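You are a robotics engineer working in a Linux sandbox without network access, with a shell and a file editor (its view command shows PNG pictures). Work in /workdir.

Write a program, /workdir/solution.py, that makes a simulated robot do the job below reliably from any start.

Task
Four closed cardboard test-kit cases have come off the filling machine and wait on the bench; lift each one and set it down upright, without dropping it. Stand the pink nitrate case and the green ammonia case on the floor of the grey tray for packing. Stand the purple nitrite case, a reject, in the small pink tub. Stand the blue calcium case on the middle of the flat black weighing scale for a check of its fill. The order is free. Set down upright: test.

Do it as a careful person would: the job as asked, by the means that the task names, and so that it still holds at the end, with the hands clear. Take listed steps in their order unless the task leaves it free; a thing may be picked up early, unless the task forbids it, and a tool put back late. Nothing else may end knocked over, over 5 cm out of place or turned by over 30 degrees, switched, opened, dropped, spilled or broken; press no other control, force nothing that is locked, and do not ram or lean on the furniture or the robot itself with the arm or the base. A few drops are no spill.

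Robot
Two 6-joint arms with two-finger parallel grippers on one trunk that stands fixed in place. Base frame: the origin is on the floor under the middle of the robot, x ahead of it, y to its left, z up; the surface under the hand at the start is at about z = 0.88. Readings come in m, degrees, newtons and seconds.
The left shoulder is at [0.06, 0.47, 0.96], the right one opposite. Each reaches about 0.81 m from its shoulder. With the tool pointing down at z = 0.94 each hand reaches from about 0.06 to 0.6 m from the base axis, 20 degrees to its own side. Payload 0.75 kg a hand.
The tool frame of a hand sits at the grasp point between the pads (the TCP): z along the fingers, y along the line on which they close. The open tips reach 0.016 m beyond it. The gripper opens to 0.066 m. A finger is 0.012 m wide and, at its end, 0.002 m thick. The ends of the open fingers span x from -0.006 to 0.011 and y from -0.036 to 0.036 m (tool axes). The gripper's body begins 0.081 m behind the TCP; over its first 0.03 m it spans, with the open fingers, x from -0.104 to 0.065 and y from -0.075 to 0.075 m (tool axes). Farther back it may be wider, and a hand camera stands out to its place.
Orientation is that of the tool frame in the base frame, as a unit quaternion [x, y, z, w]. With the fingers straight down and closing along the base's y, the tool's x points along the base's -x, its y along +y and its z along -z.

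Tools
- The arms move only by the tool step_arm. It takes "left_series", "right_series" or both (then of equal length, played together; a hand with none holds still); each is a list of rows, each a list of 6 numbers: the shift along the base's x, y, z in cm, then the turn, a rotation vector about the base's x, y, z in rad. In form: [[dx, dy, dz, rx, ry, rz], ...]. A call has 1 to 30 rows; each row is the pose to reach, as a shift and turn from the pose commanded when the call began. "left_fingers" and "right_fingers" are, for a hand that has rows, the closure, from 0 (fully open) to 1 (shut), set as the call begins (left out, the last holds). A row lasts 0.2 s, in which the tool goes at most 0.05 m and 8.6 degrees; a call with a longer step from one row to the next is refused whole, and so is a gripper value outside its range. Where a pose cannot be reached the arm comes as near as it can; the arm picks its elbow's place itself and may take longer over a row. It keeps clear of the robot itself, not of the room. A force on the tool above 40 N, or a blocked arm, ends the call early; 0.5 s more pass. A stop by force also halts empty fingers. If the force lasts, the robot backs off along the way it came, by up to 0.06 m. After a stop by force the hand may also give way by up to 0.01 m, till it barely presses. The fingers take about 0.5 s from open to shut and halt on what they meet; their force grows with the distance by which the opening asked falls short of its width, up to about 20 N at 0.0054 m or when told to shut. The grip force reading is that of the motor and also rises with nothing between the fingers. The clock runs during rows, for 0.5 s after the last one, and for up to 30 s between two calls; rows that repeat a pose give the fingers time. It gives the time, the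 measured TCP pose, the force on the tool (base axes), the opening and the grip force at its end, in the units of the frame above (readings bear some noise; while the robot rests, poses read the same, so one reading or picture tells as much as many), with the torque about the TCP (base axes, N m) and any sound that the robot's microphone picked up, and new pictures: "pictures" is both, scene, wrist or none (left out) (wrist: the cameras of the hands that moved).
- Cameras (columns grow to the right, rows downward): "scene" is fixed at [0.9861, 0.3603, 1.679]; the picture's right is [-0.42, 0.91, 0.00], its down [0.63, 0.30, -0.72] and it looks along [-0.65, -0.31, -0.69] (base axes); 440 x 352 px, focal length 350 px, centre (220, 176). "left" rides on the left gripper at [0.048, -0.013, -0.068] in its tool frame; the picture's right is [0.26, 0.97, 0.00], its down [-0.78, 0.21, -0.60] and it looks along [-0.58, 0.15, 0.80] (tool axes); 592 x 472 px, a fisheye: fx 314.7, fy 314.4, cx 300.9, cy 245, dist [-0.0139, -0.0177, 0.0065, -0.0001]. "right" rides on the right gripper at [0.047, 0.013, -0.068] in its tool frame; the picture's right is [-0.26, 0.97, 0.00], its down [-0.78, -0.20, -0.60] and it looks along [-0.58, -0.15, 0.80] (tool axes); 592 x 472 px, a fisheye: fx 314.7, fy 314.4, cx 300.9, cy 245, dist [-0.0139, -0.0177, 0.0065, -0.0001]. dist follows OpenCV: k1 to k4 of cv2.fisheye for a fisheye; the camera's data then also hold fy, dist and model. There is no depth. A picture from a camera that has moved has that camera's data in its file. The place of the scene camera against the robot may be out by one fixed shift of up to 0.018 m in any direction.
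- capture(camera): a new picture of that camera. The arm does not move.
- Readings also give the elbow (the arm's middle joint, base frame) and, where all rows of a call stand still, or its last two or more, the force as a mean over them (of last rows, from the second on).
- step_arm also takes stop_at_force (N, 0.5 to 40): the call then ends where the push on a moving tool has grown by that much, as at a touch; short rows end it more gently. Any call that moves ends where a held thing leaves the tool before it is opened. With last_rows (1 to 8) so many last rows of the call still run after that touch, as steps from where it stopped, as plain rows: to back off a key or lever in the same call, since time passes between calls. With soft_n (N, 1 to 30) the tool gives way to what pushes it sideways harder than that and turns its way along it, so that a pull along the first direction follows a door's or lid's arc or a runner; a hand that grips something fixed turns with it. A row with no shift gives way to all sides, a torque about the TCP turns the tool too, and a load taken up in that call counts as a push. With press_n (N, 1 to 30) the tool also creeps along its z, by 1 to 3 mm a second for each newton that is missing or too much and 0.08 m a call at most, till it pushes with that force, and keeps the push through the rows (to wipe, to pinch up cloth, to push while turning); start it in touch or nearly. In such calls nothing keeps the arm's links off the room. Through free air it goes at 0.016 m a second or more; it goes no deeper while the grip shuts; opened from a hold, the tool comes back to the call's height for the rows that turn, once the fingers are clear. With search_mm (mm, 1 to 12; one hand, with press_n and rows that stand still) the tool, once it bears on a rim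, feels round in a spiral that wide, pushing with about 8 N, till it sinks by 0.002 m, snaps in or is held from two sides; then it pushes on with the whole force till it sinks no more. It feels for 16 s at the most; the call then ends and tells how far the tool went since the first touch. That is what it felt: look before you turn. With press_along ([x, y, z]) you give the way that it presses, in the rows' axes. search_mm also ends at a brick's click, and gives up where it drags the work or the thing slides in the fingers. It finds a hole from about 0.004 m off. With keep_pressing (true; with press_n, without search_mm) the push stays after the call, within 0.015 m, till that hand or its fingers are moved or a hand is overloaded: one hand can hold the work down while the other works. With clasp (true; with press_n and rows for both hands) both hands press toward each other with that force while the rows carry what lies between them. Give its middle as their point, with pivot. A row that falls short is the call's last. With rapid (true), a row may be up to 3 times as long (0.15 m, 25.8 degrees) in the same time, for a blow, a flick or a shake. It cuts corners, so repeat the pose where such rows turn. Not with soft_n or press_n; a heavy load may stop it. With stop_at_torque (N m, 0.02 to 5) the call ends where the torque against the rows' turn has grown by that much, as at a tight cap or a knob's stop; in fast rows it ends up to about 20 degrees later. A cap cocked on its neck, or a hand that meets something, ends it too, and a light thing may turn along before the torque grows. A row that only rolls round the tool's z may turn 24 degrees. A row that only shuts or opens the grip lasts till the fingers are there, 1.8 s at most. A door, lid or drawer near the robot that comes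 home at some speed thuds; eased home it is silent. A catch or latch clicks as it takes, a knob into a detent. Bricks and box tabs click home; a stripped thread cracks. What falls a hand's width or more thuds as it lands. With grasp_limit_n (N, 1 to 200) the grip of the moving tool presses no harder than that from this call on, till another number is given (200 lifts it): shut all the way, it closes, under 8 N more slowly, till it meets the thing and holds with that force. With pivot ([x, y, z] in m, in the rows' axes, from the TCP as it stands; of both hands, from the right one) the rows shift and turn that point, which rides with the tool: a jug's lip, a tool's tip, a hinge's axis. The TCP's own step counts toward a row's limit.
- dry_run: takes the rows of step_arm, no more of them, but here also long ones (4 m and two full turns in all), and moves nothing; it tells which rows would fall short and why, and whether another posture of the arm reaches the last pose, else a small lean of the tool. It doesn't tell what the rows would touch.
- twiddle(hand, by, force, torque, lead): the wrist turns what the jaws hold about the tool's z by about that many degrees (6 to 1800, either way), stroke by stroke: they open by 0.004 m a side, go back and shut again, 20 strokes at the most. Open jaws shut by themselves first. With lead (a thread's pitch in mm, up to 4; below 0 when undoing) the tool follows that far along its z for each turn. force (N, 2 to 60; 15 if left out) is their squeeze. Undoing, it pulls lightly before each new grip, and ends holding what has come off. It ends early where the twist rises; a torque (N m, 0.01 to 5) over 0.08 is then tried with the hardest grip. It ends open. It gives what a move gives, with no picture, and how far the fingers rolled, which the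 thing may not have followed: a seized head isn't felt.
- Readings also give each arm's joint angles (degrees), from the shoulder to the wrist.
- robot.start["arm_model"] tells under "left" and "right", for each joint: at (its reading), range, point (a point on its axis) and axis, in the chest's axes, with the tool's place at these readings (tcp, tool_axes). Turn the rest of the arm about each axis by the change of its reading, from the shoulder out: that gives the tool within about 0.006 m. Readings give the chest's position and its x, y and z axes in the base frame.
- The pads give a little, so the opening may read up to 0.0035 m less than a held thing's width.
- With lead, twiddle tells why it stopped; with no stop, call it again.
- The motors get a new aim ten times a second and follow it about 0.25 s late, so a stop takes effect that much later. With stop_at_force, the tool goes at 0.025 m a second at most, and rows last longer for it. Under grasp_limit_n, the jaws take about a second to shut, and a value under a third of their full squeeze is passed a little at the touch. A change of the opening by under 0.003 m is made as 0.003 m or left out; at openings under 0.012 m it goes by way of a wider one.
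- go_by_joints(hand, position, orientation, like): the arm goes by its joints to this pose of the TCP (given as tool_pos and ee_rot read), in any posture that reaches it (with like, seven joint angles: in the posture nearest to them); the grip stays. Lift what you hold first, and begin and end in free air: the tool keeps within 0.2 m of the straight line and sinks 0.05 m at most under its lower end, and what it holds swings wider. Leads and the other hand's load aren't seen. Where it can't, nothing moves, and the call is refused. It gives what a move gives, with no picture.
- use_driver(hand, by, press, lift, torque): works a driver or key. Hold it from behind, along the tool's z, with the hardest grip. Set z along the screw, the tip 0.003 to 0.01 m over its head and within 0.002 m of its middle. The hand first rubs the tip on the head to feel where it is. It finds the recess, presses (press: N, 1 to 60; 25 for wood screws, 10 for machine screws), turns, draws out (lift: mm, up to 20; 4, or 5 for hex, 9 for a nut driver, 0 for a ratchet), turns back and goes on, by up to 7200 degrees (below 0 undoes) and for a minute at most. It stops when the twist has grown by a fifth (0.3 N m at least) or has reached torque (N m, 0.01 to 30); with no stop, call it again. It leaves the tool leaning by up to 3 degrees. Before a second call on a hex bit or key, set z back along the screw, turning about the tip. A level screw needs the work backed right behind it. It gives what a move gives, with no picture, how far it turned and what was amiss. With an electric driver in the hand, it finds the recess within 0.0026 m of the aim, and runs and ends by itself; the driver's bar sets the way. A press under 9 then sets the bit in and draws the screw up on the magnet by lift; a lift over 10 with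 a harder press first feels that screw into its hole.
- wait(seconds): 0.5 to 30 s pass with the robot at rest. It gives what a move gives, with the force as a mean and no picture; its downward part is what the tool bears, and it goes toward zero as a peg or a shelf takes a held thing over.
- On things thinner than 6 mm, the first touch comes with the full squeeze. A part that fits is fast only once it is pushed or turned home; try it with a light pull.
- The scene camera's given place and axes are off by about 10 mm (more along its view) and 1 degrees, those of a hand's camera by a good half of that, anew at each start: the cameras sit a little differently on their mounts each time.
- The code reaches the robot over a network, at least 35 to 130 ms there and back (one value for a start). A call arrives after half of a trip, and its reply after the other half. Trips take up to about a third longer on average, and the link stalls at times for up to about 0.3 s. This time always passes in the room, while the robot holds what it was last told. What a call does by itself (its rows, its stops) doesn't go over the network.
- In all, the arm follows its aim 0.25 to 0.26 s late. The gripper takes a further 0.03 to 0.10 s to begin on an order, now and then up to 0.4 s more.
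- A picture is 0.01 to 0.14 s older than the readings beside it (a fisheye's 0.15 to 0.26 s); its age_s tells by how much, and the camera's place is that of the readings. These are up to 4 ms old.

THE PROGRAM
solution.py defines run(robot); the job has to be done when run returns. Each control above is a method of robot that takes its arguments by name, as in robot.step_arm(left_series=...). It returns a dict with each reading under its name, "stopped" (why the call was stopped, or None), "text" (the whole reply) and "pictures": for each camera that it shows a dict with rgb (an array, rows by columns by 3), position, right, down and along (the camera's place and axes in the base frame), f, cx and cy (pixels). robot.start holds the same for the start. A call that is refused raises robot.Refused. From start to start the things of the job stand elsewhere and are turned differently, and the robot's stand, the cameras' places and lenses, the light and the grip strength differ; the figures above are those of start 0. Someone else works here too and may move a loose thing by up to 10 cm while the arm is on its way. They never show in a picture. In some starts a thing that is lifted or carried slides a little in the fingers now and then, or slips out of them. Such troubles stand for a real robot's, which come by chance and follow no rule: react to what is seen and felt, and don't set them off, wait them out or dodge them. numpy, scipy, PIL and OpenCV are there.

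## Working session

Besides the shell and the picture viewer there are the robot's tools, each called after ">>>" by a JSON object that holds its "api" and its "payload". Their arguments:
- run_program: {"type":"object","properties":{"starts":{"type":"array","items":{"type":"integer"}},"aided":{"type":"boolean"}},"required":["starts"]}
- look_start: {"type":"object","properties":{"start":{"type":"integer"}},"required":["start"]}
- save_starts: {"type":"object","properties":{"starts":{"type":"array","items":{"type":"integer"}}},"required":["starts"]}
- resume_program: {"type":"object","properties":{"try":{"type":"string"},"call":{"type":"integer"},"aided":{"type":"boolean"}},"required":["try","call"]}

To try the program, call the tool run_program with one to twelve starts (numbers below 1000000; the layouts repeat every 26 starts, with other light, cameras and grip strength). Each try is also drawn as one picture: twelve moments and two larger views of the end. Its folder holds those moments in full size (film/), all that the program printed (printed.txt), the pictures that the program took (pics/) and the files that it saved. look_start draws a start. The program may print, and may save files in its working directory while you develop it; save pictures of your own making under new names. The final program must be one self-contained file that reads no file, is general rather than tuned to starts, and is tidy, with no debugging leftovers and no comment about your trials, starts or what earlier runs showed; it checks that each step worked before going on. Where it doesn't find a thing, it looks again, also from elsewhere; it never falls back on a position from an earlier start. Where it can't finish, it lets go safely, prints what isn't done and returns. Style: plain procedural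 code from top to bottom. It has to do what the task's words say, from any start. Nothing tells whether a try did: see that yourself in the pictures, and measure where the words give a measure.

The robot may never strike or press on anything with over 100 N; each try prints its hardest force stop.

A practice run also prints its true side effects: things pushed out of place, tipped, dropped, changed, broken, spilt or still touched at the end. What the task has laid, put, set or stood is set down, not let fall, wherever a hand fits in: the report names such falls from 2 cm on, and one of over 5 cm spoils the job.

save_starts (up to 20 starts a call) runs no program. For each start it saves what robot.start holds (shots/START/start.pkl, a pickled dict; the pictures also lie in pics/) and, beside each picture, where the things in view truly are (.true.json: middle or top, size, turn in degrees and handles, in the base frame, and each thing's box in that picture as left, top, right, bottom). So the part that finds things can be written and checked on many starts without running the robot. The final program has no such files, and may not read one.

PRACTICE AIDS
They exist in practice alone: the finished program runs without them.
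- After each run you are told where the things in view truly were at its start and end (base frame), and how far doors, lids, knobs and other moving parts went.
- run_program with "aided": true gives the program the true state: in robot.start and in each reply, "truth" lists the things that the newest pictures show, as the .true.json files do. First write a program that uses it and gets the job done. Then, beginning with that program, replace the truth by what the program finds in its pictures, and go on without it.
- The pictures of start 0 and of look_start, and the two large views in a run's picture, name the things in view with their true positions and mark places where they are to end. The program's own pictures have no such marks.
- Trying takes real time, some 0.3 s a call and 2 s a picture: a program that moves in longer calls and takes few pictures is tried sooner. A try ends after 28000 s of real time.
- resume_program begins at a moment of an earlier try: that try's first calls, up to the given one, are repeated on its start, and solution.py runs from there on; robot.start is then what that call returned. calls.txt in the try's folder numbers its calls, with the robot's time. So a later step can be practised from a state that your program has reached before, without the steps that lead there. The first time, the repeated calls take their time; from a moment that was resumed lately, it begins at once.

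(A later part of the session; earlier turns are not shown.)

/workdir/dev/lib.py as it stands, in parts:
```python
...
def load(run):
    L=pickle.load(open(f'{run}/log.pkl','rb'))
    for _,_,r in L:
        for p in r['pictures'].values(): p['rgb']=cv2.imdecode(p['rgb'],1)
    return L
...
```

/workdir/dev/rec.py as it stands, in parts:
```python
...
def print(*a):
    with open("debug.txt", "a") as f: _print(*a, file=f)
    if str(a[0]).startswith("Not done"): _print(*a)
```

```bash
cd /workdir && sed -n 1030,1353p solution.py
```

```text
    own += sum(np.abs(lean - failed) < 8 * DEG for failed in cell.failed[name])
    return own[:, None] + visit_costs(cell, arm, name, GRIPS, spots)


def put_costs(cell, arm, name, grips, spots):
    """For each grip and spot, the cost of standing the case there."""
    others = [thing for thing in obstacles_for(cell, name) if thing.name != "scale" or spots[0, 2] < FLOORS["scale"]]
    costs = np.tile(strain(case_room(spots, others), 0.02), (len(grips), 1))
    costs[:, np.abs(wrap(spots[:, 3] - bearing(arm, spots))) > 115 * DEG] = np.inf
    useful = costs[0] < BEARABLE
    costs[:, useful] += visit_costs(cell, arm, name, grips, spots[useful])
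    return costs


def middle_of(goal):
    """The middle of a container, or of the scale's pan, which ends short of the display on the far side."""
    ahead = goal.rot[:2, 0] * np.sign(goal.rot[0, 0])
    return goal.pos[:2] - (PAN_OFFSET * ahead if goal.name == "scale" else 0)


def spots_at(goal):
    """Spots where a case may stand at a goal, at headings all round. In the tray it keeps to one half."""
    offsets = [(u, v) for u in (-0.075, -0.06, 0.06, 0.075) for v in (-0.02, 0, 0.02)] if goal.name == "tray" else [(0, 0)]
    points = middle_of(goal) + np.array(offsets) @ goal.rot[:2, :2].T
    return np.array([[*point, FLOORS[goal.name], yaw_of(goal) + angle * DEG]
                     for point in points for angle in range(0, 360, 10)])


def spare_spots(cell):
    """Spots where a case can wait: where cases stood at first, and in the tray, which both arms reach."""
    homes = [[*home, angle * DEG] for home in cell.homes if floor_at(cell, home) == BENCH for angle in range(0, 360, 10)]
    return np.array([*homes, *spots_at(cell.things["tray"])])


def plan_move(cell, arm, name, spots, onward=0.0):
    """The easiest way for this arm to take the case to one of the spots, each with the cost of going on from it."""
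    case = cell.things[name]
    starts = np.array([[*case.pos, yaw_of(case) + flip] for flip in (0, np.pi)])
    picks = pick_costs(cell, arm, name, starts)
    able = picks.min(1) <= max(WORKABLE, np.sort(picks.min(1))[0])
    puts = put_costs(cell, arm, name, GRIPS[able], spots) + onward
    costs = picks[able].min(1) + puts.min(1)
    best = costs.argmin()
    return SimpleNamespace(name=name, arm=arm, cost=costs[best], grip=GRIPS[able][best], spare=np.ndim(onward) > 0,
                           start=starts[picks[able][best].argmin()], end=spots[puts[best].argmin()])


def onward_costs(cell, name, spots):
    """For each spot, the cost of taking the case from there to its goal, by either arm and from either end."""
    ends = spots_at(cell.things[GOALS[name]])
    costs = []
    for arm in cell.arms:
        puts = put_costs(cell, arm, name, GRIPS, ends).min(1)[:, None]
        costs += [(pick_costs(cell, arm, name, spots + [0, 0, 0, flip]) + puts).min(0) for flip in (0, np.pi)]
    return np.min(costs, 0)


def in_place(cell, name):
    case, goal = cell.things[name], cell.things[GOALS[name]]
    if cell.lost & {name, goal.name}:
        return False
    if goal.name == "scale":
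        return length(case.pos[:2] - middle_of(goal)) < 0.02
    return beside(goal, case.pos)[0] < -0.02


def next_plan(cell):
    """The easiest move of a case to its goal or, if there is none, to a spot for a better grip. None if neither.

    The calcium case goes early, as the far way to the scale leads over the tray.
    """
    waiting = [name for name in CASES if not cell.lost & {name, GOALS[name]} and not in_place(cell, name)]
    plans = [plan_move(cell, arm, name, spots_at(cell.things[GOALS[name]])) for name in waiting for arm in cell.arms]
    if not any(plan.cost < WORKABLE for plan in plans):
        spots = spare_spots(cell)
        plans = [plan_move(cell, arm, name, spots, onward)
                 for name in waiting for onward in [onward_costs(cell, name, spots)] for arm in cell.arms]
    workable = [plan for plan in plans if plan.cost < WORKABLE]
    return min(workable, key=lambda plan: plan.cost - 2 * (plan.name == "calcium"), default=None)


def choose_spot(cell, plan):
    """Suit the plan's end to the grip and the bench as they now are; a spare spot has to do if the goal won't."""
    plan.spare = plan.spare or GOALS[plan.name] in cell.lost
    spots = spare_spots(cell) if plan.spare else spots_at(cell.things[GOALS[plan.name]])
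    costs = put_costs(cell, plan.arm, plan.name, plan.grip[None], spots)[0]
    costs += np.minimum(length(spots[:, :2] - plan.end[:2]) / 0.03, 3) ** 2
    costs += (wrap(spots[:, 3] - plan.end[3]) / (30 * DEG)) ** 2
    if costs.min() < BEARABLE:
        plan.end = spots[costs.argmin()]
    elif plan.spare:
        plan.end = plan.start
    else:
        plan.spare, plan.end = True, plan.start
        choose_spot(cell, plan)


# ---------------------------------------------------------------- doing the job

# Places of the left hand for looking over the bench; it waits at the last. The right hand's are mirrored.
LOOKS = np.array([(0.37, 0.33, 1.17, -25, 0), (0.42, 0.13, 1.16, -42, 28), (0.27, 0.14, 1.17, -65, 5),
                  (0.22, 0.22, 1.18, 15, 0), (0.24, 0.36, 1.19, -12, 0)]) * [1, 1, 1, DEG, DEG]
MORE_LOOKS = np.array([(0.28, 0.46, 1.18, 20, 0), (0.42, 0.42, 1.17, -50, 0),
                       (0.45, 0.24, 1.17, -20, 10)]) * [1, 1, 1, DEG, DEG]


def go_together(cell, arms, place):
    follow(cell, [(arm, route(arm, place_of(arm), place * [1, arm.sign, 1, arm.sign, 1], TRAVEL_HEIGHT)) for arm in arms])


def park(cell, arms):
    away = [arm for arm in arms if length(place_of(arm)[:3] - LOOKS[-1, :3] * [1, arm.sign, 1]) > 0.05]
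    if away:
        go_together(cell, away, LOOKS[-1])


def tour(cell, arms, places):
    """Shots of these hands' cameras from each of the places."""
    shots = []
    for place in places:
        go_together(cell, arms, place)
        pictures = step(cell, **{arm.side + "_series": [[0.0] * 6] for arm in arms}, pictures="wrist")["pictures"]
        shots += [shot_of(arm, pictures[arm.side]) for arm in arms]
    return shots


def survey(cell):
    """Look the bench over with both hands, and map it."""
    pictures = cell.robot.start["pictures"]
    first = scene_view(cell, pictures["scene"])
    shots = [shot_of(arm, pictures[arm.side]) for arm in cell.arms] + tour(cell, cell.arms, LOOKS)
    for arm in cell.arms:
        own = [shot.picture for shot in shots if shot.arm is arm]
        arm.mount, arm.gains = fit_mount(own, arm.mount), white_balance(own, arm.mount)
    map_bench(cell, scene_view(cell, cell.robot.capture(camera="scene")["pictures"]["scene"]), shots)
    remember(cell, cell.scene)
    remember(cell, first)


def look_again(cell, held=None):
    """Look the bench over from more places with the free hands, and find what is lost."""
    free = [arm for arm in cell.arms if not holding(arm)]
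    views = [hand_view(shot) for shot in tour(cell, free, [*MORE_LOOKS, *LOOKS])] + look(cell, cell.arms)
    review(cell, views, held)
    views = [pinned(view) for view in views]
    cell.things["drill"] = search(views, "drill", cell.things["drill"].pos[:2], 0.13)
    cell.lost.discard("drill")
    for name in (*FLOORS, *CASES):
        if name in cell.lost:
            find_again(cell, views, name)


def close_in(cell, plan):
    """Bring the open fingers round the case, guided by the hand's camera. False if anything isn't as expected."""
    arm, case = plan.arm, cell.things[plan.name]
    grasp = place_at(plan.start, plan.grip)
    if not go(cell, arm, drawn_back(grasp)):
        return False
    for rise in (0.065, 0.042):
        settle(cell, arm, drawn_back(grasp, rise), 0.003)
        views = look(cell, [arm])
        if not review(cell, views):
            return False
        share, count = agreement(views[0], case, cell.things.values())
        if share < 0.55 or count < 30:
            return False
        learn_offsets(arm, views[:1])
        (pos, rot), (seen_pos, seen_rot) = hand_pose(arm), seen_pose(views[0])
        grasp = place_at(np.r_[case.pos, plan.start[3] + wrap(yaw_of(case) - plan.start[3], np.pi)], plan.grip)
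        grasp[:3] = pos + rot @ seen_rot.T @ (grasp[:3] - seen_pos)
        grasp[3] += turn_of(rot @ seen_rot.T)[2]
    settle(cell, arm, drawn_back(grasp, 0.042))
    return settle(cell, arm, grasp) < 0.008


def take(cell, plan):
    """Grip the case and lift it a little. False if it isn't in the fingers then."""
    arm = plan.arm
    set_fingers(cell, arm, 1.0)
    if holding(arm):
        nudge(cell, arm, 0.03 * UP)
    return holding(arm)


def check_load(cell, plan):
    """Measure how the held case sits, and look at the bench. False if the case is gone or a thing has been moved."""
    arm = plan.arm
    views = look(cell, sorted(cell.arms, key=lambda other: other is not arm))
    if not holding(arm):
        return False
    grip = measure_grip(views[0], plan.name, plan.grip)
    if grip is not None:
        plan.grip = grip
    put_on_map(cell, held_case(arm, plan.name, plan.grip))
    return review(cell, views, plan.name)


def carry(cell, plan, spot):
    """Lift the case clear and hold it over a spot. False if it doesn't get there."""
    arm = plan.arm
    start, end = place_of(arm), place_at(spot, plan.grip)
    hover = raised_to(arm, end, CARRY_HEIGHT if spot[2] < FLOORS["scale"] else end[2] + 0.045, end[2] + 0.025)
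    if length(hover[:3] - start[:3]) > 0.02 or abs(wrap(hover[3] - start[3])) > 12 * DEG:
        top = raised_to(arm, start, CARRY_HEIGHT, start[2])
        if not (holding(arm) and follow(cell, [(arm, [start, top])], 0.02)):
            return False
        settle(cell, arm, top, 0.008)
        if not (holding(arm) and go(cell, arm, hover, CARRY_HEIGHT, 0.022)):
            return False
    settle(cell, arm, hover, 0.004)
    return holding(arm)


def lower(cell, plan, down_to):
    """Lower the case in shrinking steps till it is that far over its spot or is borne; gives the gap that is left.

    The joints' friction hides a light touch from the force reading, but the hand then lags behind its steps.
    """
    arm, end = plan.arm, place_at(plan.end, plan.grip)
    lag = 0.0
    for _ in range(24):
        gap = place_of(arm)[2] - end[2]
        if gap < down_to or lag > np.interp(gap, [0.004, 0.015], [0.007, 0.03]) or not holding(arm):
            break
        drop, before = np.clip(0.5 * gap, 0.005, 0.05), arm.pos[2]
        pos, rot = reading_for(arm, end + [0, 0, gap, 0, 0])
        steer = float(gap > 0.008)
        nudge(cell, arm, steer * (pos - arm.pos) - drop * UP, steer * turn_of(rot @ arm.rot.T))
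        sunk = before - arm.pos[2]
        lag = lag + drop - sunk if sunk < 0.002 else 0.0
    if lag > 0.005:
        nudge(cell, arm, (lag - 0.004) / 2 * UP)
    return gap


def set_down(cell, plan):
    """Carry the case to its spot and lower it there, with checks on the way. False if it doesn't stand there then."""
    choose_spot(cell, plan)
    if not (carry(cell, plan, plan.end) and check_load(cell, plan)):
        return False
    choose_spot(cell, plan)
    if not (carry(cell, plan, plan.end) and lower(cell, plan, 0.025) < 0.03 and check_load(cell, plan)):
        return False
    return lower(cell, plan, -0.012) < 0.02 and holding(plan.arm)


def put_back(cell, plan):
    """Lower the case to where it was taken from. False if it slips out."""
    plan.end = plan.start
    lower(cell, plan, -0.012)
    return holding(plan.arm)


def deliver(cell, plan):
    """Stand the held case down: at its goal if that can be done, else at a spare spot. False if it slips out.

    A case that has slid to the fingertips goes straight back for a new grip. Whenever something
    is amiss on the way, it waits over the place it came from while the other hand looks again.
    """
    calm = check_load(cell, plan)
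    if plan.grip[1] < 0.008:
        return put_back(cell, plan)
    for attempt in range(5):
        if calm and set_down(cell, plan):
            return True
        if not carry(cell, plan, plan.start) and not holding(plan.arm):
            return False
        cell.lost.add(GOALS[plan.name])
        check_load(cell, plan)
        look_again(cell, plan.name)
        calm, plan.spare = holding(plan.arm), plan.spare or attempt >= 2
    return put_back(cell, plan)


def let_go(cell, arm):
    """Open the hand and draw it out along its fingers."""
    for _ in range(3):
        if arm.width < OPEN_WIDTH - 0.004:
            set_fingers(cell, arm, 0.0)
    here = place_of(arm)
    if here[2] < BENCH + 0.16:
        follow(cell, [(arm, [here, drawn_back(here)])], 0.012)


def move_case(cell, plan):
    """One go at a case. The hand is open and clear of it afterwards, and the map tells whether it stands."""
    arm, name = plan.arm, plan.name
    park(cell, [other for other in cell.arms if other is not arm])
    taken = close_in(cell, plan) and take(cell, plan)
    if taken and deliver(cell, plan):
        put_on_map(cell, make_thing(name, *plan.end[[0, 1, 3, 2]]))
        let_go(cell, arm)
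        review(cell, look(cell, [arm]))
        return
    if taken:
        put_on_map(cell, make_thing(name, *place_of(arm)[[0, 1, 3]]))
    let_go(cell, arm)
    if not cell.lost:
        cell.failed[name].append(plan.grip[0])
    cell.lost.add(name)


def run(robot):
    picture = robot.start["pictures"]["scene"]
    cell = SimpleNamespace(robot=robot, arms=[make_arm(side, robot.start) for side in ("left", "right")],
                           scene=SimpleNamespace(pos=picture["position"], rot=camera_axes(picture), doubt=(0.015, DEG),
                                                 gains=white_balance([picture])),
                           things={}, lost=set(), vouched=set(), failed={name: [] for name in CASES},
                           memory=np.zeros(picture["rgb"].shape, np.float32))
    survey(cell)
    for _ in range(14):
        if cell.lost:
            look_again(cell)
        plan = next_plan(cell)
        if plan:
            move_case(cell, plan)
            continue
        park(cell, cell.arms)
        if review(cell, look(cell, cell.arms)):
            break
    park(cell, cell.arms)
    for name in CASES:
        if not in_place(cell, name):
            print(f"Not done: the {name} case was not seen standing at its place, the {GOALS[name]}.")
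```

```bash
cd /workdir && sed -n 316,395p solution.py; cat build.sh; ls src dev; ls runs/012_start147/pics | tail -60 | tr '\n' ' '
```

```text
                        score += facing * np.roll(line, -side * steps[axis], axis)
        x, y = np.moveaxis(places + centre, -1, 0)
        nearest = BENCH_X[0] + half[1] * (2.0 if name == "scale" else 0.5)
        on_bench = (x > nearest) & (x < BENCH_X[1]) & (y > BENCH_Y[0]) & (y < BENCH_Y[1])
        score[~on_bench | (length(grid) > span)] = -np.inf
        peak = np.unravel_index(score.argmax(), score.shape)
        if found is None or score[peak] > best:
            best, found = score[peak], make_thing(name, x[peak], y[peak], yaw, foot)
    return found


def edges_of(thing, view):
    """Points on the edges that the camera sees, their direction, and whether the thing's colour ends at each.

    That is so on the silhouette, except down the tray's sides, which take on the colour of the wood.
    """
    height, taper = thing.shape[2], thing.shape[4]
    top, foot = rim_of(thing.shape), rim_of(thing.shape, taper)
    top, foot = np.c_[top, np.full(len(top), height)], np.c_[foot, np.zeros(len(foot))]
    next_top, next_foot = np.roll(top, -1, 0), np.roll(foot, -1, 0)
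    eye = (view.pos - thing.pos) @ thing.rot
    seen = (np.cross(next_foot - foot, top - foot) * (eye - foot)).sum(1) > 0
    top_seen, distinct = eye[2] > height or not seen.any(), thing.name != "tray"
    lines = []
    for i, (face, before) in enumerate(zip(seen, np.roll(seen, 1))):
        if face:
            lines += [(foot[i], next_foot[i], distinct), (next_top[i], top[i], not top_seen)]
        elif top_seen:
            lines.append((top[i], next_top[i], True))
        if face != before:
            lines.append((top[i], foot[i], distinct) if face else (foot[i], top[i], distinct))
        elif face and thing.name in CASES:
            lines.append((foot[i], top[i], False))
    points, ways, outer = [], [], []
    for start, end, on_silhouette in lines:
        spacing = max(0.003, 7 * length((start + end) / 2 - eye) / view.picture["f"])
        count = max(1, round(length(end - start) / spacing))
        points.append(start + (end - start) * (np.arange(count)[:, None] + 0.5) / count)
        ways += [(end - start) / length(end - start)] * count
        outer += [on_silhouette] * count
    return np.vstack(points) @ thing.rot.T + thing.pos, np.array(ways) @ thing.rot.T, np.array(outer)


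def hidden(view, points, others):
    """Which points lie behind other things, or behind the wall of a container that they are in."""
    way = view.pos - points
    sight = points[:, None] + way[:, None] * np.minimum(np.linspace(0.004, 0.3, 28) / length(way)[:, None], 1)[..., None]
    covered = np.zeros(len(points), bool)
    for other in others:
        side, level = beside(other, sight)
        covered |= (np.diff(side < 0.002, axis=1) & (level[:, :-1] < other.shape[2]) & (level[:, 1:] > 0)).any(1)
    return covered


def find_edges(view, thing, others, reach):
    """Look across each expected edge, up to reach pixels, for where it shows in the picture."""
    points, ways, outer = edges_of(thing, view)
    pixels = project(view, points)
    along = project(view, points + 1e-4 * ways) - pixels
    normals = np.c_[-along[:, 1], along[:, 0]] / (length(along)[:, None] + 1e-12)
    keep = sample(view.usable, pixels[:, None] + normals[:, None] * np.array([-4, 0, 4])[:, None]).min(1) > 0.9
    keep &= ~hidden(view, points, others) & (outer | (reach <= 4 and thing.name != "scale"))
    if not keep.any():
        return None
    points, pixels, normals, outer = points[keep], pixels[keep], normals[keep], outer[keep]
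    offsets = np.arange(-reach - 4, reach + 4.1, 0.5)
    strip = pixels[:, None] + offsets[:, None] * normals[:, None]
    member, shade, usable = (sample(image, strip) for image in (likeness(view, thing.name), view.maps["shade"], view.usable))
    total = np.cumsum(member, 1)
    leaving = (2 * total[:, 8:-8] - total[:, :-16] - total[:, 16:]) / 8
    step = length(shade[:, 10:-6] - shade[:, 6:-10])
    quality = np.where(outer[:, None], np.maximum(leaving, -0.3), 0) + np.minimum(step, 0.6) * (2.0 if reach <= 4 else 0.7)
    quality *= (usable[:, :-16] > 0.9) & (usable[:, 16:] > 0.9)
    offsets = offsets[8:-8]
    pick = (quality * (1 - 0.3 * (offsets / reach) ** 2)).argmax(1)
    weight = ramp(quality[np.arange(len(pick)), pick], 0.08, 0.5)
    return SimpleNamespace(local=(points - thing.pos) @ thing.rot, target=pixels + offsets[pick, None] * normals,
                           normals=normals, weight=weight, offset=offsets[pick], outer=outer)


#!/bin/sh
cd /workdir
case "$1" in
final) cat src/*.py | grep -v '# DEV' > solution.py;;
fault) cat src/*.py dev/rec.py dev/fault.py > solution.py;;
*) cat src/*.py dev/rec.py > solution.py;;
esac
python3 -m py_compile solution.py && wc -l solution.py
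dev:
base.py
c1.py
c2.py
cam.py
d1.py
e1.py
e2.py
e3.py
fault.py
fingerfit.py
g1.py
g2.py
g3.py
l1.py
l10.py
l2.py
l3.py
l4.py
l5.py
l6.py
l7.py
l8.py
l9.py
lib.py
p1.py
p2.py
p3.py
p4.py
p5.py
rec.py
s1.py
s2.py
s3.py
s4.py
show.py
sum.py
t1.py
t2.py
t3.py
t4.py
t5.py
tmp
w1.py
w2.py
w3.py
w4.py
w5.py
z1.py

src:
00_head.py
10_see.py
20_arm.py
30_world.py
40_plan.py
50_act.py
174_right.json 174_right.png 174_scene.json 174_scene.png 175_left.json 175_left.png 175_right.json 175_right.png 175_scene.json 175_scene.png 181_left.json 181_left.png 181_right.json 181_right.png 181_scene.json 181_scene.png 183_left.json 183_left.png 185_left.json 185_left.png 187_left.json 187_left.png 189_left.json 189_left.png 192_left.json 192_left.png 194_left.json 194_left.png 196_left.json 196_left.png 198_left.json 198_left.png 199_left.json 199_left.png 199_right.json 199_right.png 199_scene.json 199_scene.png 202_left.json 202_left.png 202_right.json 202_right.png 202_scene.json 202_scene.png 205_left.json 205_left.png 205_right.json 205_right.png 205_scene.json 205_scene.png 214_right.json 214_right.png 214_scene.json 214_scene.png 216_left.json 216_left.png 216_right.json 216_right.png 216_scene.json 216_scene.png 
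```

```bash
cd /workdir && cp solution.py dev/final_012.py && cat dev/rec.py && cat dev/sum.py && grep -n '# DEV' src/*.py && ./build.sh
```

```text
# ---- development recorder
import pickle, time
np.set_printoptions(suppress=True, precision=3, linewidth=170)
class Recorder:
    def __init__(self, robot):
        self.robot, self.start, self.Refused, self.log = robot, robot.start, robot.Refused, [('start', {}, robot.start)]
    def __getattr__(self, name):
        def call(**kw):
            r = getattr(self.robot, name)(**kw)
            self.log.append((name, kw, {k: v for k, v in r.items()}))
            return r
        return call
_run = run
def run(robot):
    rec = Recorder(robot)
    try:
        _run(rec)
    finally:
        for _, _, r in rec.log:
            r['pictures'] = {c: dict(p, rgb=cv2.imencode('.webp', p['rgb'], [cv2.IMWRITE_WEBP_QUALITY, 101])[1]) for c, p in r.get('pictures', {}).items()}
        pickle.dump(rec.log, open('log.pkl', 'wb'))
def note(cell, arm, tag, plan):
    cell.robot.log.append(("tag", dict(tag=tag, side=arm.side, things=pickle.loads(pickle.dumps(cell.things)), offsets=arm.offsets.copy(), mount=arm.mount, scene=cell.scene,
        arms={a.side: (a.offsets.copy(), a.mount, a.gains) for a in cell.arms}, plan=plan and dict(name=plan.name, grip=plan.grip, start=plan.start, end=plan.end)), {}))
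_print = print
def print(*a):
    with open("debug.txt", "a") as f: _print(*a, file=f)
    if str(a[0]).startswith("Not done"): _print(*a)
import sys,re,numpy as np
for run in sys.argv[1:]:
    out=[];G=[];name=None;ev=[];gaps=[]
    def flush():
        if len(G)>1:
            d=np.abs(np.array(G)-G[0]).max(0); e=np.array(G[0][:3])-plan
            if d[:3].max()>3 or np.abs(e).max()>5: ev.append(f"grip {name} plan {plan.round()} {np.round(G).tolist()}")
    for l in open(run+'/debug.txt'):
        m=re.match(r'(\w+) (left|right) (\S+) \[(.*?)\]',l)
        if m: flush(); G=[]; name=m[1]; plan=np.array(m[4].split(),float)*[180/np.pi,1000,1000]; out.append(f'{name[:7]}/{m[2][0]}{m[3]}')
        m=re.match(r'   grip \[(.*?)\] \d+ (\S+)',l)
        if m:
            G.append([float(v) for v in m[1].split()])
            if float(m[2])<0.6: ev.append(l.strip())
        m=re.match(r'   eased gap (\S+)',l)
        if m: gaps.append(float(m[1]))
        m=re.match(r'   found (\w+).* (\d+) (\S+)$',l)
        if m and int(m[2])<0.55*float(m[3]): ev.append(l.strip())
        m=re.match(r'  close in (\S+)',l)
        if m and float(m[1])<0.7: ev.append(l.strip())
        if re.search('MOVED|FAILED|cut|Not done|LOOK|weak|FAULT',l): ev.append(l.strip()[:110])
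    flush(); print(run[-8:],' '.join(out),'gaps',[round(g) for g in gaps[1::2]],'low',[round(g) for g in gaps[::2]])
    for e in ev: print('      ',e)
src/20_arm.py:203:            print("   cut", reply["stopped"], [key for key in reply if "out of reach" in key], first, total)  # DEV
src/30_world.py:86:    print("   found", thing.name, np.round(thing.pos, 3), round(yaw_of(thing) / DEG), round(shown), due)  # DEV
src/30_world.py:194:        if due >= 20 and shown < 0.6 * due and (same[thing.name] is None or shown < 0.35 * due): print("   weak", thing.name, round(shown), due, same[thing.name])  # DEV
src/30_world.py:196:    if moved: print("   MOVED", moved, {name: same[name] for name in moved})  # DEV
src/30_world.py:227:    print("   grip", np.round(grips[best] * [1 / DEG, 1000, 1000], 1), best, round(shares[best], 2), counts[best])  # DEV
src/40_plan.py:174:    print("   spot", plan.spare, round(costs.min(), 1), spots[costs.argmin()])  # DEV
src/50_act.py:46:    print("  LOOK AGAIN", cell.lost, held)  # DEV
src/50_act.py:47:    note(cell, free[0], "tour", None)  # DEV
src/50_act.py:66:        note(cell, arm, "pre", plan)  # DEV
src/50_act.py:71:        print("  close in", round(share, 2), count)  # DEV
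src/50_act.py:87:    print("  closed", arm.width)  # DEV
src/50_act.py:96:    note(cell, arm, "load", plan)  # DEV
src/50_act.py:140:        print(f"   down gap {1000 * (place_of(arm)[2] - end[2]):.1f} lag {1000 * lag:.1f} f {arm.force[2]}")  # DEV
src/50_act.py:143:    print(f"   eased gap {1000 * (place_of(arm)[2] - end[2]):.1f} f {arm.force[2]}")  # DEV
src/50_act.py:199:    print(name, arm.side, round(plan.cost, 1), plan.grip, plan.start, plan.end, plan.spare)  # DEV
src/50_act.py:205:        note(cell, arm, "back", plan)  # DEV
src/50_act.py:208:    print("  FAILED", taken, arm.width)  # DEV
src/50_act.py:233:        note(cell, cell.arms[0], "final", None)  # DEV
1401 solution.py
```

>>> {"api": "run_program", "payload": {"starts": [147,148,151]}}

```text
start 147: the program ran to its end; ended at 334 s after 168 calls; force stops 1, the hardest at 40 N; side effects: none; picture: runs/013_start147/film.png
truly, at the start (base frame, m): nitrate test kit middle [0.369, -0.401, 0.94], turned -55.0 degrees; grey tray top [0.444, -0.087, 0.883], turned -86.0 degrees; ammonia test kit middle [0.352, 0.179, 0.94], turned -64.0 degrees; nitrite test kit middle [0.351, 0.421, 0.94], turned 165.0 degrees; pink tub top [0.516, 0.249, 0.883], turned -104.0 degrees; calcium test kit middle [0.509, -0.301, 0.94], turned -19.0 degrees; bench scale pan top [0.672, -0.05, 0.898], turned 90.0 degrees; grey tray middle [0.444, -0.087, 0.93], turned -86.0 degrees; pencil middle [0.58, -0.22, 0.884], turned 95.0 degrees; pink tub middle [0.516, 0.249, 0.92], turned -104.0 degrees; assembly bench third drawer middle [0.495, -0.295, 0.768], slid to 0.0 (shut 0.0, open 0.34); assembly bench second drawer middle [0.495, 0.195, 0.768], slid to 0.0 (shut 0.0, open 0.34); drill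 driver direction switch middle [0.672, 0.238, 1.044], slid to -0.005 (shut -0.005, open 0.005); bench scale middle [0.69, -0.05, 0.889], turned 90.0 degrees; drill driver middle [0.678, 0.244, 1.02], turned -15.0 degrees
truly, at the end (base frame, m): nitrate test kit middle [0.448, -0.145, 0.944], turned 5.0 degrees; ammonia test kit middle [0.419, -0.036, 0.944], turned -76.0 degrees; nitrite test kit middle [0.517, 0.247, 0.944], turned 77.0 degrees; pink tub top [0.516, 0.249, 0.883], turned -104.0 degrees; calcium test kit middle [0.671, -0.046, 0.958], turned 38.0 degrees; bench scale pan top [0.672, -0.05, 0.898], turned 90.0 degrees; pink tub middle [0.516, 0.249, 0.92], turned -104.0 degrees
truly, parts that move: assembly bench third drawer slides from 0 (shut) to 340 (open) mm: 0 at the start, 0 to 0 on the way, 0 at the end; assembly bench second drawer slides from 0 (shut) to 340 (open) mm: 0 at the start, 0 to 0 on the way, 0 at the end; drill driver direction switch slides from -5 (shut) to 5 (open) mm: -5 at the start, -5 to -5 on the way, -5 at the end; drill driver chuck turns from 0 (shut) to 360 (open) degrees: 0 at the start, 0 to 0 on the way, 0 at the end; drill driver trigger slides from 0 (shut) to 8 (open) mm: -0 at the start, -0 to -0 on the way, -0 at the end; assembly bench fourth drawer slides from 0 (shut) to 340 (open) mm: 0 at the start, 0 to 0 on the way, 0 at the end; spare ball valve handle turns from 0 (shut) to 90 (open) degrees: 0 at the start, 0 to 0 on the way, 0 at the end; bench scale tare button slides from 0 (shut) to 2 (open) mm: -0 at the start, -0 to -0 on the way, -0 at the end

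start 148: the program ran to its end; ended at 240 s after 123 calls; force stops 0; side effects: none; picture: runs/013_start148/film.png
truly, at the start (base frame, m): nitrate test kit middle [0.318, -0.296, 0.94], turned -131.0 degrees; grey tray top [0.359, -0.004, 0.883], turned -89.0 degrees; ammonia test kit middle [0.298, 0.206, 0.94], turned 133.0 degrees; nitrite test kit middle [0.319, 0.406, 0.94], turned 98.0 degrees; pink tub top [0.463, 0.276, 0.883], turned -175.0 degrees; calcium test kit middle [0.455, -0.343, 0.94], turned 15.0 degrees; bench scale pan top [0.622, 0.0, 0.898], turned 90.0 degrees; grey tray middle [0.359, -0.004, 0.93], turned -89.0 degrees; pink tub middle [0.463, 0.276, 0.92], turned -175.0 degrees; drill driver direction switch middle [0.622, 0.288, 1.044], slid to -0.005 (shut -0.005, open 0.005); pencil middle [0.53, -0.17, 0.884], turned 95.0 degrees; drill driver middle [0.628, 0.294, 1.02], turned -15.0 degrees; drill driver trigger middle [0.634, 0.314, 1.033], slid to -0.0 (shut 0.0, open 0.008); assembly bench second drawer middle [0.445, 0.245, 0.768], slid to 0.0 (shut 0.0, open 0.34); drill battery middle [0.633, 0.312, 0.905], turned -15.0 degrees; drill driver chuck middle [0.652, 0.382, 1.08], turned to 0.0 degrees (shut 0.0, open 360.0)
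truly, at the end (base frame, m): nitrate test kit middle [0.361, -0.061, 0.944], turned -179.0 degrees; ammonia test kit middle [0.359, 0.056, 0.944], turned -180.0 degrees; nitrite test kit middle [0.465, 0.277, 0.944], turned -175.0 degrees; calcium test kit middle [0.618, 0.0, 0.958], turned 41.0 degrees; bench scale pan top [0.622, 0.0, 0.898], turned 90.0 degrees; pink tub middle [0.465, 0.276, 0.92], turned -176.0 degrees; drill driver direction switch middle [0.622, 0.288, 1.044], slid to -0.005 (shut -0.005, open 0.005); drill driver chuck middle [0.652, 0.382, 1.08], turned to 0.0 degrees (shut 0.0, open 360.0); drill driver middle [0.628, 0.294, 1.02], turned -15.0 degrees; drill driver trigger middle [0.634, 0.314, 1.033], slid to -0.0 (shut 0.0, open 0.008)
truly, parts that move: drill driver direction switch slides from -5 (shut) to 5 (open) mm: -5 at the start, -5 to -5 on the way, -5 at the end; drill driver trigger slides from 0 (shut) to 8 (open) mm: -0 at the start, -0 to -0 on the way, -0 at the end; assembly bench second drawer slides from 0 (shut) to 340 (open) mm: 0 at the start, 0 to 0 on the way, 0 at the end; drill driver chuck turns from 0 (shut) to 360 (open) degrees: 0 at the start, 0 to 0 on the way, 0 at the end; assembly bench third drawer slides from 0 (shut) to 340 (open) mm: 0 at the start, 0 to 0 on the way, 0 at the end; bench scale tare button slides from 0 (shut) to 2 (open) mm: -0 at the start, -0 to -0 on the way, -0 at the end; assembly bench first drawer slides from 0 (shut) to 340 (open) mm: 0 at the start, 0 to 0 on the way, 0 at the end; drill driver battery release button slides from 0 (shut) to 4 (open) mm: -0 at the start, -0 to -0 on the way, -0 at the end

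start 151: the program ran to its end; ended at 255 s after 133 calls; force stops 0; side effects: none; picture: runs/013_start151/film.png
truly, at the start (base frame, m): nitrate test kit middle [0.361, -0.262, 0.94], turned 99.0 degrees; grey tray top [0.381, 0.033, 0.883], turned 85.0 degrees; ammonia test kit middle [0.287, 0.293, 0.94], turned -28.0 degrees; nitrite test kit middle [0.286, 0.382, 0.94], turned 170.0 degrees; pink tub top [0.425, 0.337, 0.883], turned -95.0 degrees; calcium test kit middle [0.494, -0.305, 0.94], turned 164.0 degrees; bench scale pan top [0.622, 0.05, 0.898], turned 90.0 degrees; grey tray middle [0.381, 0.033, 0.93], turned 85.0 degrees; pink tub middle [0.425, 0.337, 0.92], turned -95.0 degrees; drill driver direction switch middle [0.621, 0.338, 1.044], slid to -0.005 (shut -0.005, open 0.005); drill driver middle [0.628, 0.344, 1.02], turned -15.0 degrees; drill driver trigger middle [0.634, 0.365, 1.033], slid to -0.0 (shut 0.0, open 0.008); pencil middle [0.53, -0.12, 0.884], turned 95.0 degrees; assembly bench second drawer middle [0.445, 0.295, 0.768], slid to 0.0 (shut 0.0, open 0.34); drill driver chuck middle [0.652, 0.432, 1.08], turned to 0.0 degrees (shut 0.0, open 360.0); drill battery middle [0.633, 0.362, 0.905], turned -15.0 degrees
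truly, at the end (base frame, m): nitrate test kit middle [0.377, -0.024, 0.944], turned -165.0 degrees; grey tray top [0.381, 0.033, 0.883], turned 85.0 degrees; ammonia test kit middle [0.388, 0.093, 0.944], turned -6.0 degrees; nitrite test kit middle [0.426, 0.338, 0.944], turned 86.0 degrees; pink tub top [0.426, 0.336, 0.883], turned -95.0 degrees; calcium test kit middle [0.619, 0.049, 0.958], turned -129.0 degrees; pink tub middle [0.426, 0.336, 0.92], turned -95.0 degrees; drill driver direction switch middle [0.621, 0.338, 1.044], slid to -0.005 (shut -0.005, open 0.005); drill driver middle [0.628, 0.344, 1.02], turned -15.0 degrees; drill driver trigger middle [0.634, 0.365, 1.033], slid to -0.0 (shut 0.0, open 0.008); drill driver chuck middle [0.652, 0.432, 1.08], turned to 0.0 degrees (shut 0.0, open 360.0)
truly, parts that move: drill driver direction switch slides from -5 (shut) to 5 (open) mm: -5 at the start, -5 to -5 on the way, -5 at the end; drill driver trigger slides from 0 (shut) to 8 (open) mm: -0 at the start, -0 to -0 on the way, -0 at the end; assembly bench second drawer slides from 0 (shut) to 340 (open) mm: 0 at the start, 0 to 0 on the way, 0 at the end; drill driver chuck turns from 0 (shut) to 360 (open) degrees: 0 at the start, 0 to 0 on the way, 0 at the end; assembly bench third drawer slides from 0 (shut) to 340 (open) mm: 0 at the start, 0 to 0 on the way, 0 at the end; assembly bench fourth drawer slides from 0 (shut) to 340 (open) mm: 0 at the start, 0 to 0 on the way, 0 at the end; bench scale tare button slides from 0 (shut) to 2 (open) mm: -0 at the start, -0 to -0 on the way, -0 at the end; spare ball valve handle turns from 0 (shut) to 90 (open) degrees: 0 at the start, 0 to 0 on the way, 0 at the end
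```

```bash
cd /workdir && python3 dev/sum.py runs/013_start147 runs/013_start148 runs/013_start151; echo; sed -n '/^calcium/,$p' runs/013_start147/debug.txt | cut -c1-200
```

```text
start147 nitrate/r0.4 nitrite/l0.7 ammonia/l1.4 calcium/r9.8 gaps [3, 2, 2, 32] low [23, 21, 23, 15]
       MOVED {'tray'} {'tray': np.float64(0.5675675675675675)}
       LOOK AGAIN {'tray', 'scale'} calcium
       cut stopped in row 9 (right hand): the force on the tool passed its limit at 40 N (the readings are from after
start148 nitrate/r0.5 ammonia/l0.6 nitrite/l0.6 calcium/r5.3 gaps [2, 3, 2, 2] low [20, 25, 23, 2]
       cut None ['right hand out of reach, approached as far as the arm can'] 29 32
start151 nitrate/r0.7 calcium/r1.8 ammonia/l1.8 nitrite/l0.7 gaps [1, 1, 2, 2] low [21, 6, 18, 22]

calcium right 9.8 [1.047 0.014 0.   ] [ 0.514 -0.307  0.88   5.966] [ 0.678 -0.047  0.898  0.536] False
  close in 1.0 96
  close in 1.0 118
  closed 0.0442
   grip [59.9 15.1  0.9] 4 1.0 42.0
   spot False 14.4 [ 0.678 -0.047  0.898  0.53 ]
   grip [60.7 14.4  0.6] 1 1.0 42.0
   MOVED {'tray'} {'tray': np.float64(0.5675675675675675)}
   grip [59.4 15.2  1.1] 8 1.0 41.0
  LOOK AGAIN {'tray', 'scale'} calcium
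   found tray [ 0.447 -0.087  0.88 ] 94 268 422.0
   found scale [ 0.695 -0.052  0.88 ] -1 203 221.0
   spot False 2.5 [ 0.677 -0.051  0.898  0.678]
   grip [60.1 14.6  0.7] 8 1.0 41.0
   spot False 1.3 [ 0.677 -0.051  0.898  0.679]
   eased gap 14.8 f -6.4
   grip [59.8 14.8  0.8] 0 1.0 42.0
   down gap 10.1 lag 0.0 f -7.9
   down gap 18.5 lag 13.1 f -2.0
   down gap 18.5 lag 22.5 f -5.5
   down gap 19.1 lag 32.3 f -3.7
   eased gap 31.6 f 2.3
   cut stopped in row 9 (right hand): the force on the tool passed its limit at 40 N (the readings are from after the stop); the commanded pose is now the measured one [] 0 18
```

```bash
cd /workdir && cat > dev/calls.py <<'EOF'
import sys,pickle,numpy as np
from types import SimpleNamespace
np.set_printoptions(suppress=True,precision=3,linewidth=220)
log=pickle.load(open(sys.argv[1]+'/log.pkl','rb'))
side=sys.argv[2]; a=int(sys.argv[3]); b=int(sys.argv[4])
n=0
for name,kw,r in log:
    if name=='tag':
        if a<=n<=b: print('      tag',kw['tag'])
        continue
    if name!='start': n+=1
    if a<=n<=b:
        rows=kw.get(side+'_series')
        extra=[k for k in r if k not in ('pictures','text','stopped','clock') and not k.startswith(('left_','right_','chest'))]
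        print(n,name,round(r['clock'],1),None if rows is None else (len(rows),np.round(rows[-1],2).tolist()),kw.get(side+'_fingers'),'\n      pos',np.array(r[side+'_tool_pos']),'F',r[side+'_wrist_force'],'w',r[side+'_width'],'q',r.get(side+'_joint angles'),'elb',r.get(side+'_elbow'),r['stopped'] and r['stopped'][:70],extra)
EOF
python3 dev/calls.py runs/013_start147 right 150 168
```

```text
150 step_arm 302.6 (2, [0.31, 0.41, 0.0, -0.02, -0.02, 0.01]) None 
      pos [ 0.675 -0.051  1.016] F [11.4, 6.4, 3.0] w 0.0442 q [32.9, 58.2, 0.0, 20.0, 7.0, 46.5, -10.2] elb [0.301, -0.3149, 1.0671] None ["right joints allow a turn about the tool's z of"]
151 step_arm 303.6 (2, [-0.05, -0.16, 0.57, -0.0, -0.01, 0.0]) None 
      pos [ 0.674 -0.051  1.011] F [12.0, 8.2, 0.2] w 0.0442 q [32.9, 58.1, 0.0, 20.8, 7.3, 46.4, -10.9] elb [0.2998, -0.3149, 1.0679] None ["right joints allow a turn about the tool's z of"]
152 step_arm 304.9 (3, [0.02, -0.18, 1.05, 0.01, -0.01, -0.01]) None 
      pos [ 0.675 -0.053  1.039] F [-10.5, -5.3, -1.9] w 0.0442 q [32.9, 59.0, 0.0, 14.7, 6.2, 49.7, -9.6] elb [0.3021, -0.3139, 1.0641] None ["right joints allow a turn about the tool's z of"]
      tag load
153 step_arm 305.7 (1, [0.0, 0.0, 0.0, 0.0, 0.0, 0.0]) None 
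      pos [ 0.674 -0.053  1.036] F [-9.6, -5.6, 0.2] w 0.0442 q [32.9, 59.4, 0.0, 14.2, 6.2, 50.2, -9.6] elb [0.3019, -0.3131, 1.0612] None ["left joints allow a turn about the tool's z of", "right joints allow a turn about the tool's z of"]
154 step_arm 308.1 (3, [-0.01, 0.08, -1.4, 0.0, 0.0, 0.0]) None 
      pos [ 0.675 -0.053  1.006] F [-14.0, -8.1, -7.9] w 0.0442 q [32.9, 56.1, 0.0, 25.9, 6.9, 42.9, -10.6] elb [0.297, -0.3169, 1.078] None ["right joints allow a turn about the tool's z of"]
155 step_arm 309.5 (3, [-0.12, 0.08, 1.56, 0.01, -0.01, 0.01]) None 
      pos [ 0.675 -0.051  1.014] F [15.3, 10.3, -0.5] w 0.0442 q [32.9, 57.1, 0.0, 22.9, 7.6, 44.6, -10.9] elb [0.2992, -0.3161, 1.0733] None ["right joints allow a turn about the tool's z of"]
156 step_arm 310.8 (3, [-0.05, -0.18, 0.81, 0.0, -0.01, -0.0]) None 
      pos [ 0.675 -0.052  1.012] F [4.5, 2.0, -6.4] w 0.0442 q [32.8, 56.9, 0.0, 23.4, 7.1, 44.4, -10.6] elb [0.299, -0.316, 1.074] None ["right joints allow a turn about the tool's z of"]
      tag load
157 step_arm 311.6 (1, [0.0, 0.0, 0.0, 0.0, 0.0, 0.0]) None 
      pos [ 0.676 -0.052  1.012] F [4.5, 2.7, -7.3] w 0.0442 q [32.8, 56.9, 0.0, 23.3, 7.1, 44.4, -10.6] elb [0.298, -0.316, 1.074] None ["left joints allow a turn about the tool's z of", "right joints allow a turn about the tool's z of"]
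158 step_arm 314.0 (3, [-0.14, 0.01, -0.79, 0.0, -0.01, 0.0]) None 
      pos [ 0.672 -0.054  1.007] F [-6.7, -3.7, -7.9] w 0.0442 q [32.8, 53.5, 0.0, 31.1, 7.8, 39.8, -11.5] elb [0.292, -0.3202, 1.0911] None ["right joints allow a turn about the tool's z of"]
159 step_arm 315.1 (2, [0.18, 0.17, -0.51, 0.0, -0.0, 0.0]) None 
      pos [ 0.674 -0.053  1.015] F [1.7, 0.2, -2.0] w 0.0442 q [32.9, 53.5, 0.0, 30.5, 7.8, 39.0, -11.5] elb [0.292, -0.3202, 1.0911] None ["right joints allow a turn about the tool's z of"]
160 step_arm 316.4 (3, [-0.01, 0.07, -0.9, -0.01, 0.02, 0.0]) None 
      pos [ 0.673 -0.052  1.015] F [-16.9, -12.3, -5.5] w 0.0442 q [32.9, 53.7, 0.0, 29.9, 8.5, 39.8, -12.1] elb [0.2929, -0.3199, 1.09] None ["right joints allow a turn about the tool's z of"]
161 step_arm 317.8 (3, [0.12, -0.07, -0.91, -0.01, 0.01, -0.01]) None 
      pos [ 0.673 -0.053  1.016] F [-18.3, -10.4, -3.7] w 0.0442 q [32.8, 53.7, 0.0, 29.5, 8.0, 40.2, -11.6] elb [0.2929, -0.32, 1.0893] None ["right joints allow a turn about the tool's z of"]
162 step_arm 319.1 (3, [0.0, 0.0, 1.42, 0.0, 0.0, 0.0]) None 
      pos [ 0.674 -0.051  1.028] F [8.7, 4.6, 2.3] w 0.0442 q [32.8, 56.2, 0.0, 22.5, 7.5, 44.6, -11.0] elb [0.297, -0.3171, 1.0779] None ["right joints allow a turn about the tool's z of"]
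163 step_arm 320.7 (4, [0.0, 0.0, 0.0, 0.0, 0.0, 0.0]) 0.0 
      pos [ 0.674 -0.053  1.023] F [0.1, 0.2, 0.0] w 0.0659 q [32.8, 55.6, 0.0, 24.1, 7.0, 44.1, -10.5] elb [0.2961, -0.3171, 1.0801] None ["right joints allow a turn about the tool's z of"]
164 step_arm 323.0 (19, [-5.05, -3.98, 6.56, 0.0, 0.0, 0.0]) None 
      pos [ 0.662 -0.061  1.02 ] F [-20.8, -13.3, -5.0] w 0.0659 q [32.8, 49.4, 0.0, 35.9, 7.8, 40.5, -11.4] elb [0.284, -0.326, 1.1102] stopped in row 9 (right hand): the force on the tool passed its limit  ["right joints allow a turn about the tool's z of", 'stops so far', 'stopped in row 9 (right hand)']
165 step_arm 326.6 (15, [-3.8, -3.22, 6.94, 0.02, -0.03, 0.0]) None 
      pos [ 0.629 -0.089  1.074] F [20.0, 14.9, 3.5] w 0.0659 q [32.2, 35.3, 0.0, 51.5, 9.3, 38.4, -13.2] elb [0.248, -0.3519, 1.1701] None ["right joints allow a turn about the tool's z of", 'stops so far']
      tag back
166 step_arm 327.5 (1, [0.0, 0.0, 0.0, 0.0, 0.0, 0.0]) None 
      pos [ 0.629 -0.089  1.074] F [19.0, 13.9, 2.4] w 0.0659 q [32.1, 35.3, 0.0, 51.5, 9.3, 38.4, -13.2] elb [0.2481, -0.352, 1.171] None ["right joints allow a turn about the tool's z of", 'stops so far']
167 step_arm 333.3 (24, [-38.62, -27.23, 12.37, -0.47, 0.92, -0.46]) None 
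      pos [ 0.243 -0.363  1.228] F [7.2, 5.4, 8.1] w 0.0659 q [32.1, -17.5, 0.0, 74.6, -2.2, 124.7, 17.1] elb [0.0321, -0.488, 1.2639] None ["right joints allow a turn about the tool's z of", 'stops so far']
      tag final
168 step_arm 334.2 (1, [0.0, 0.0, 0.0, 0.0, 0.0, 0.0]) None 
      pos [ 0.243 -0.363  1.227] F [7.4, 5.1, 6.6] w 0.0659 q [32.1, -17.5, 0.0, 74.6, -2.2, 124.7, 17.1] elb [0.0321, -0.488, 1.2639] None ["left joints allow a turn about the tool's z of", "right joints allow a turn about the tool's z of", 'stops so far']
```

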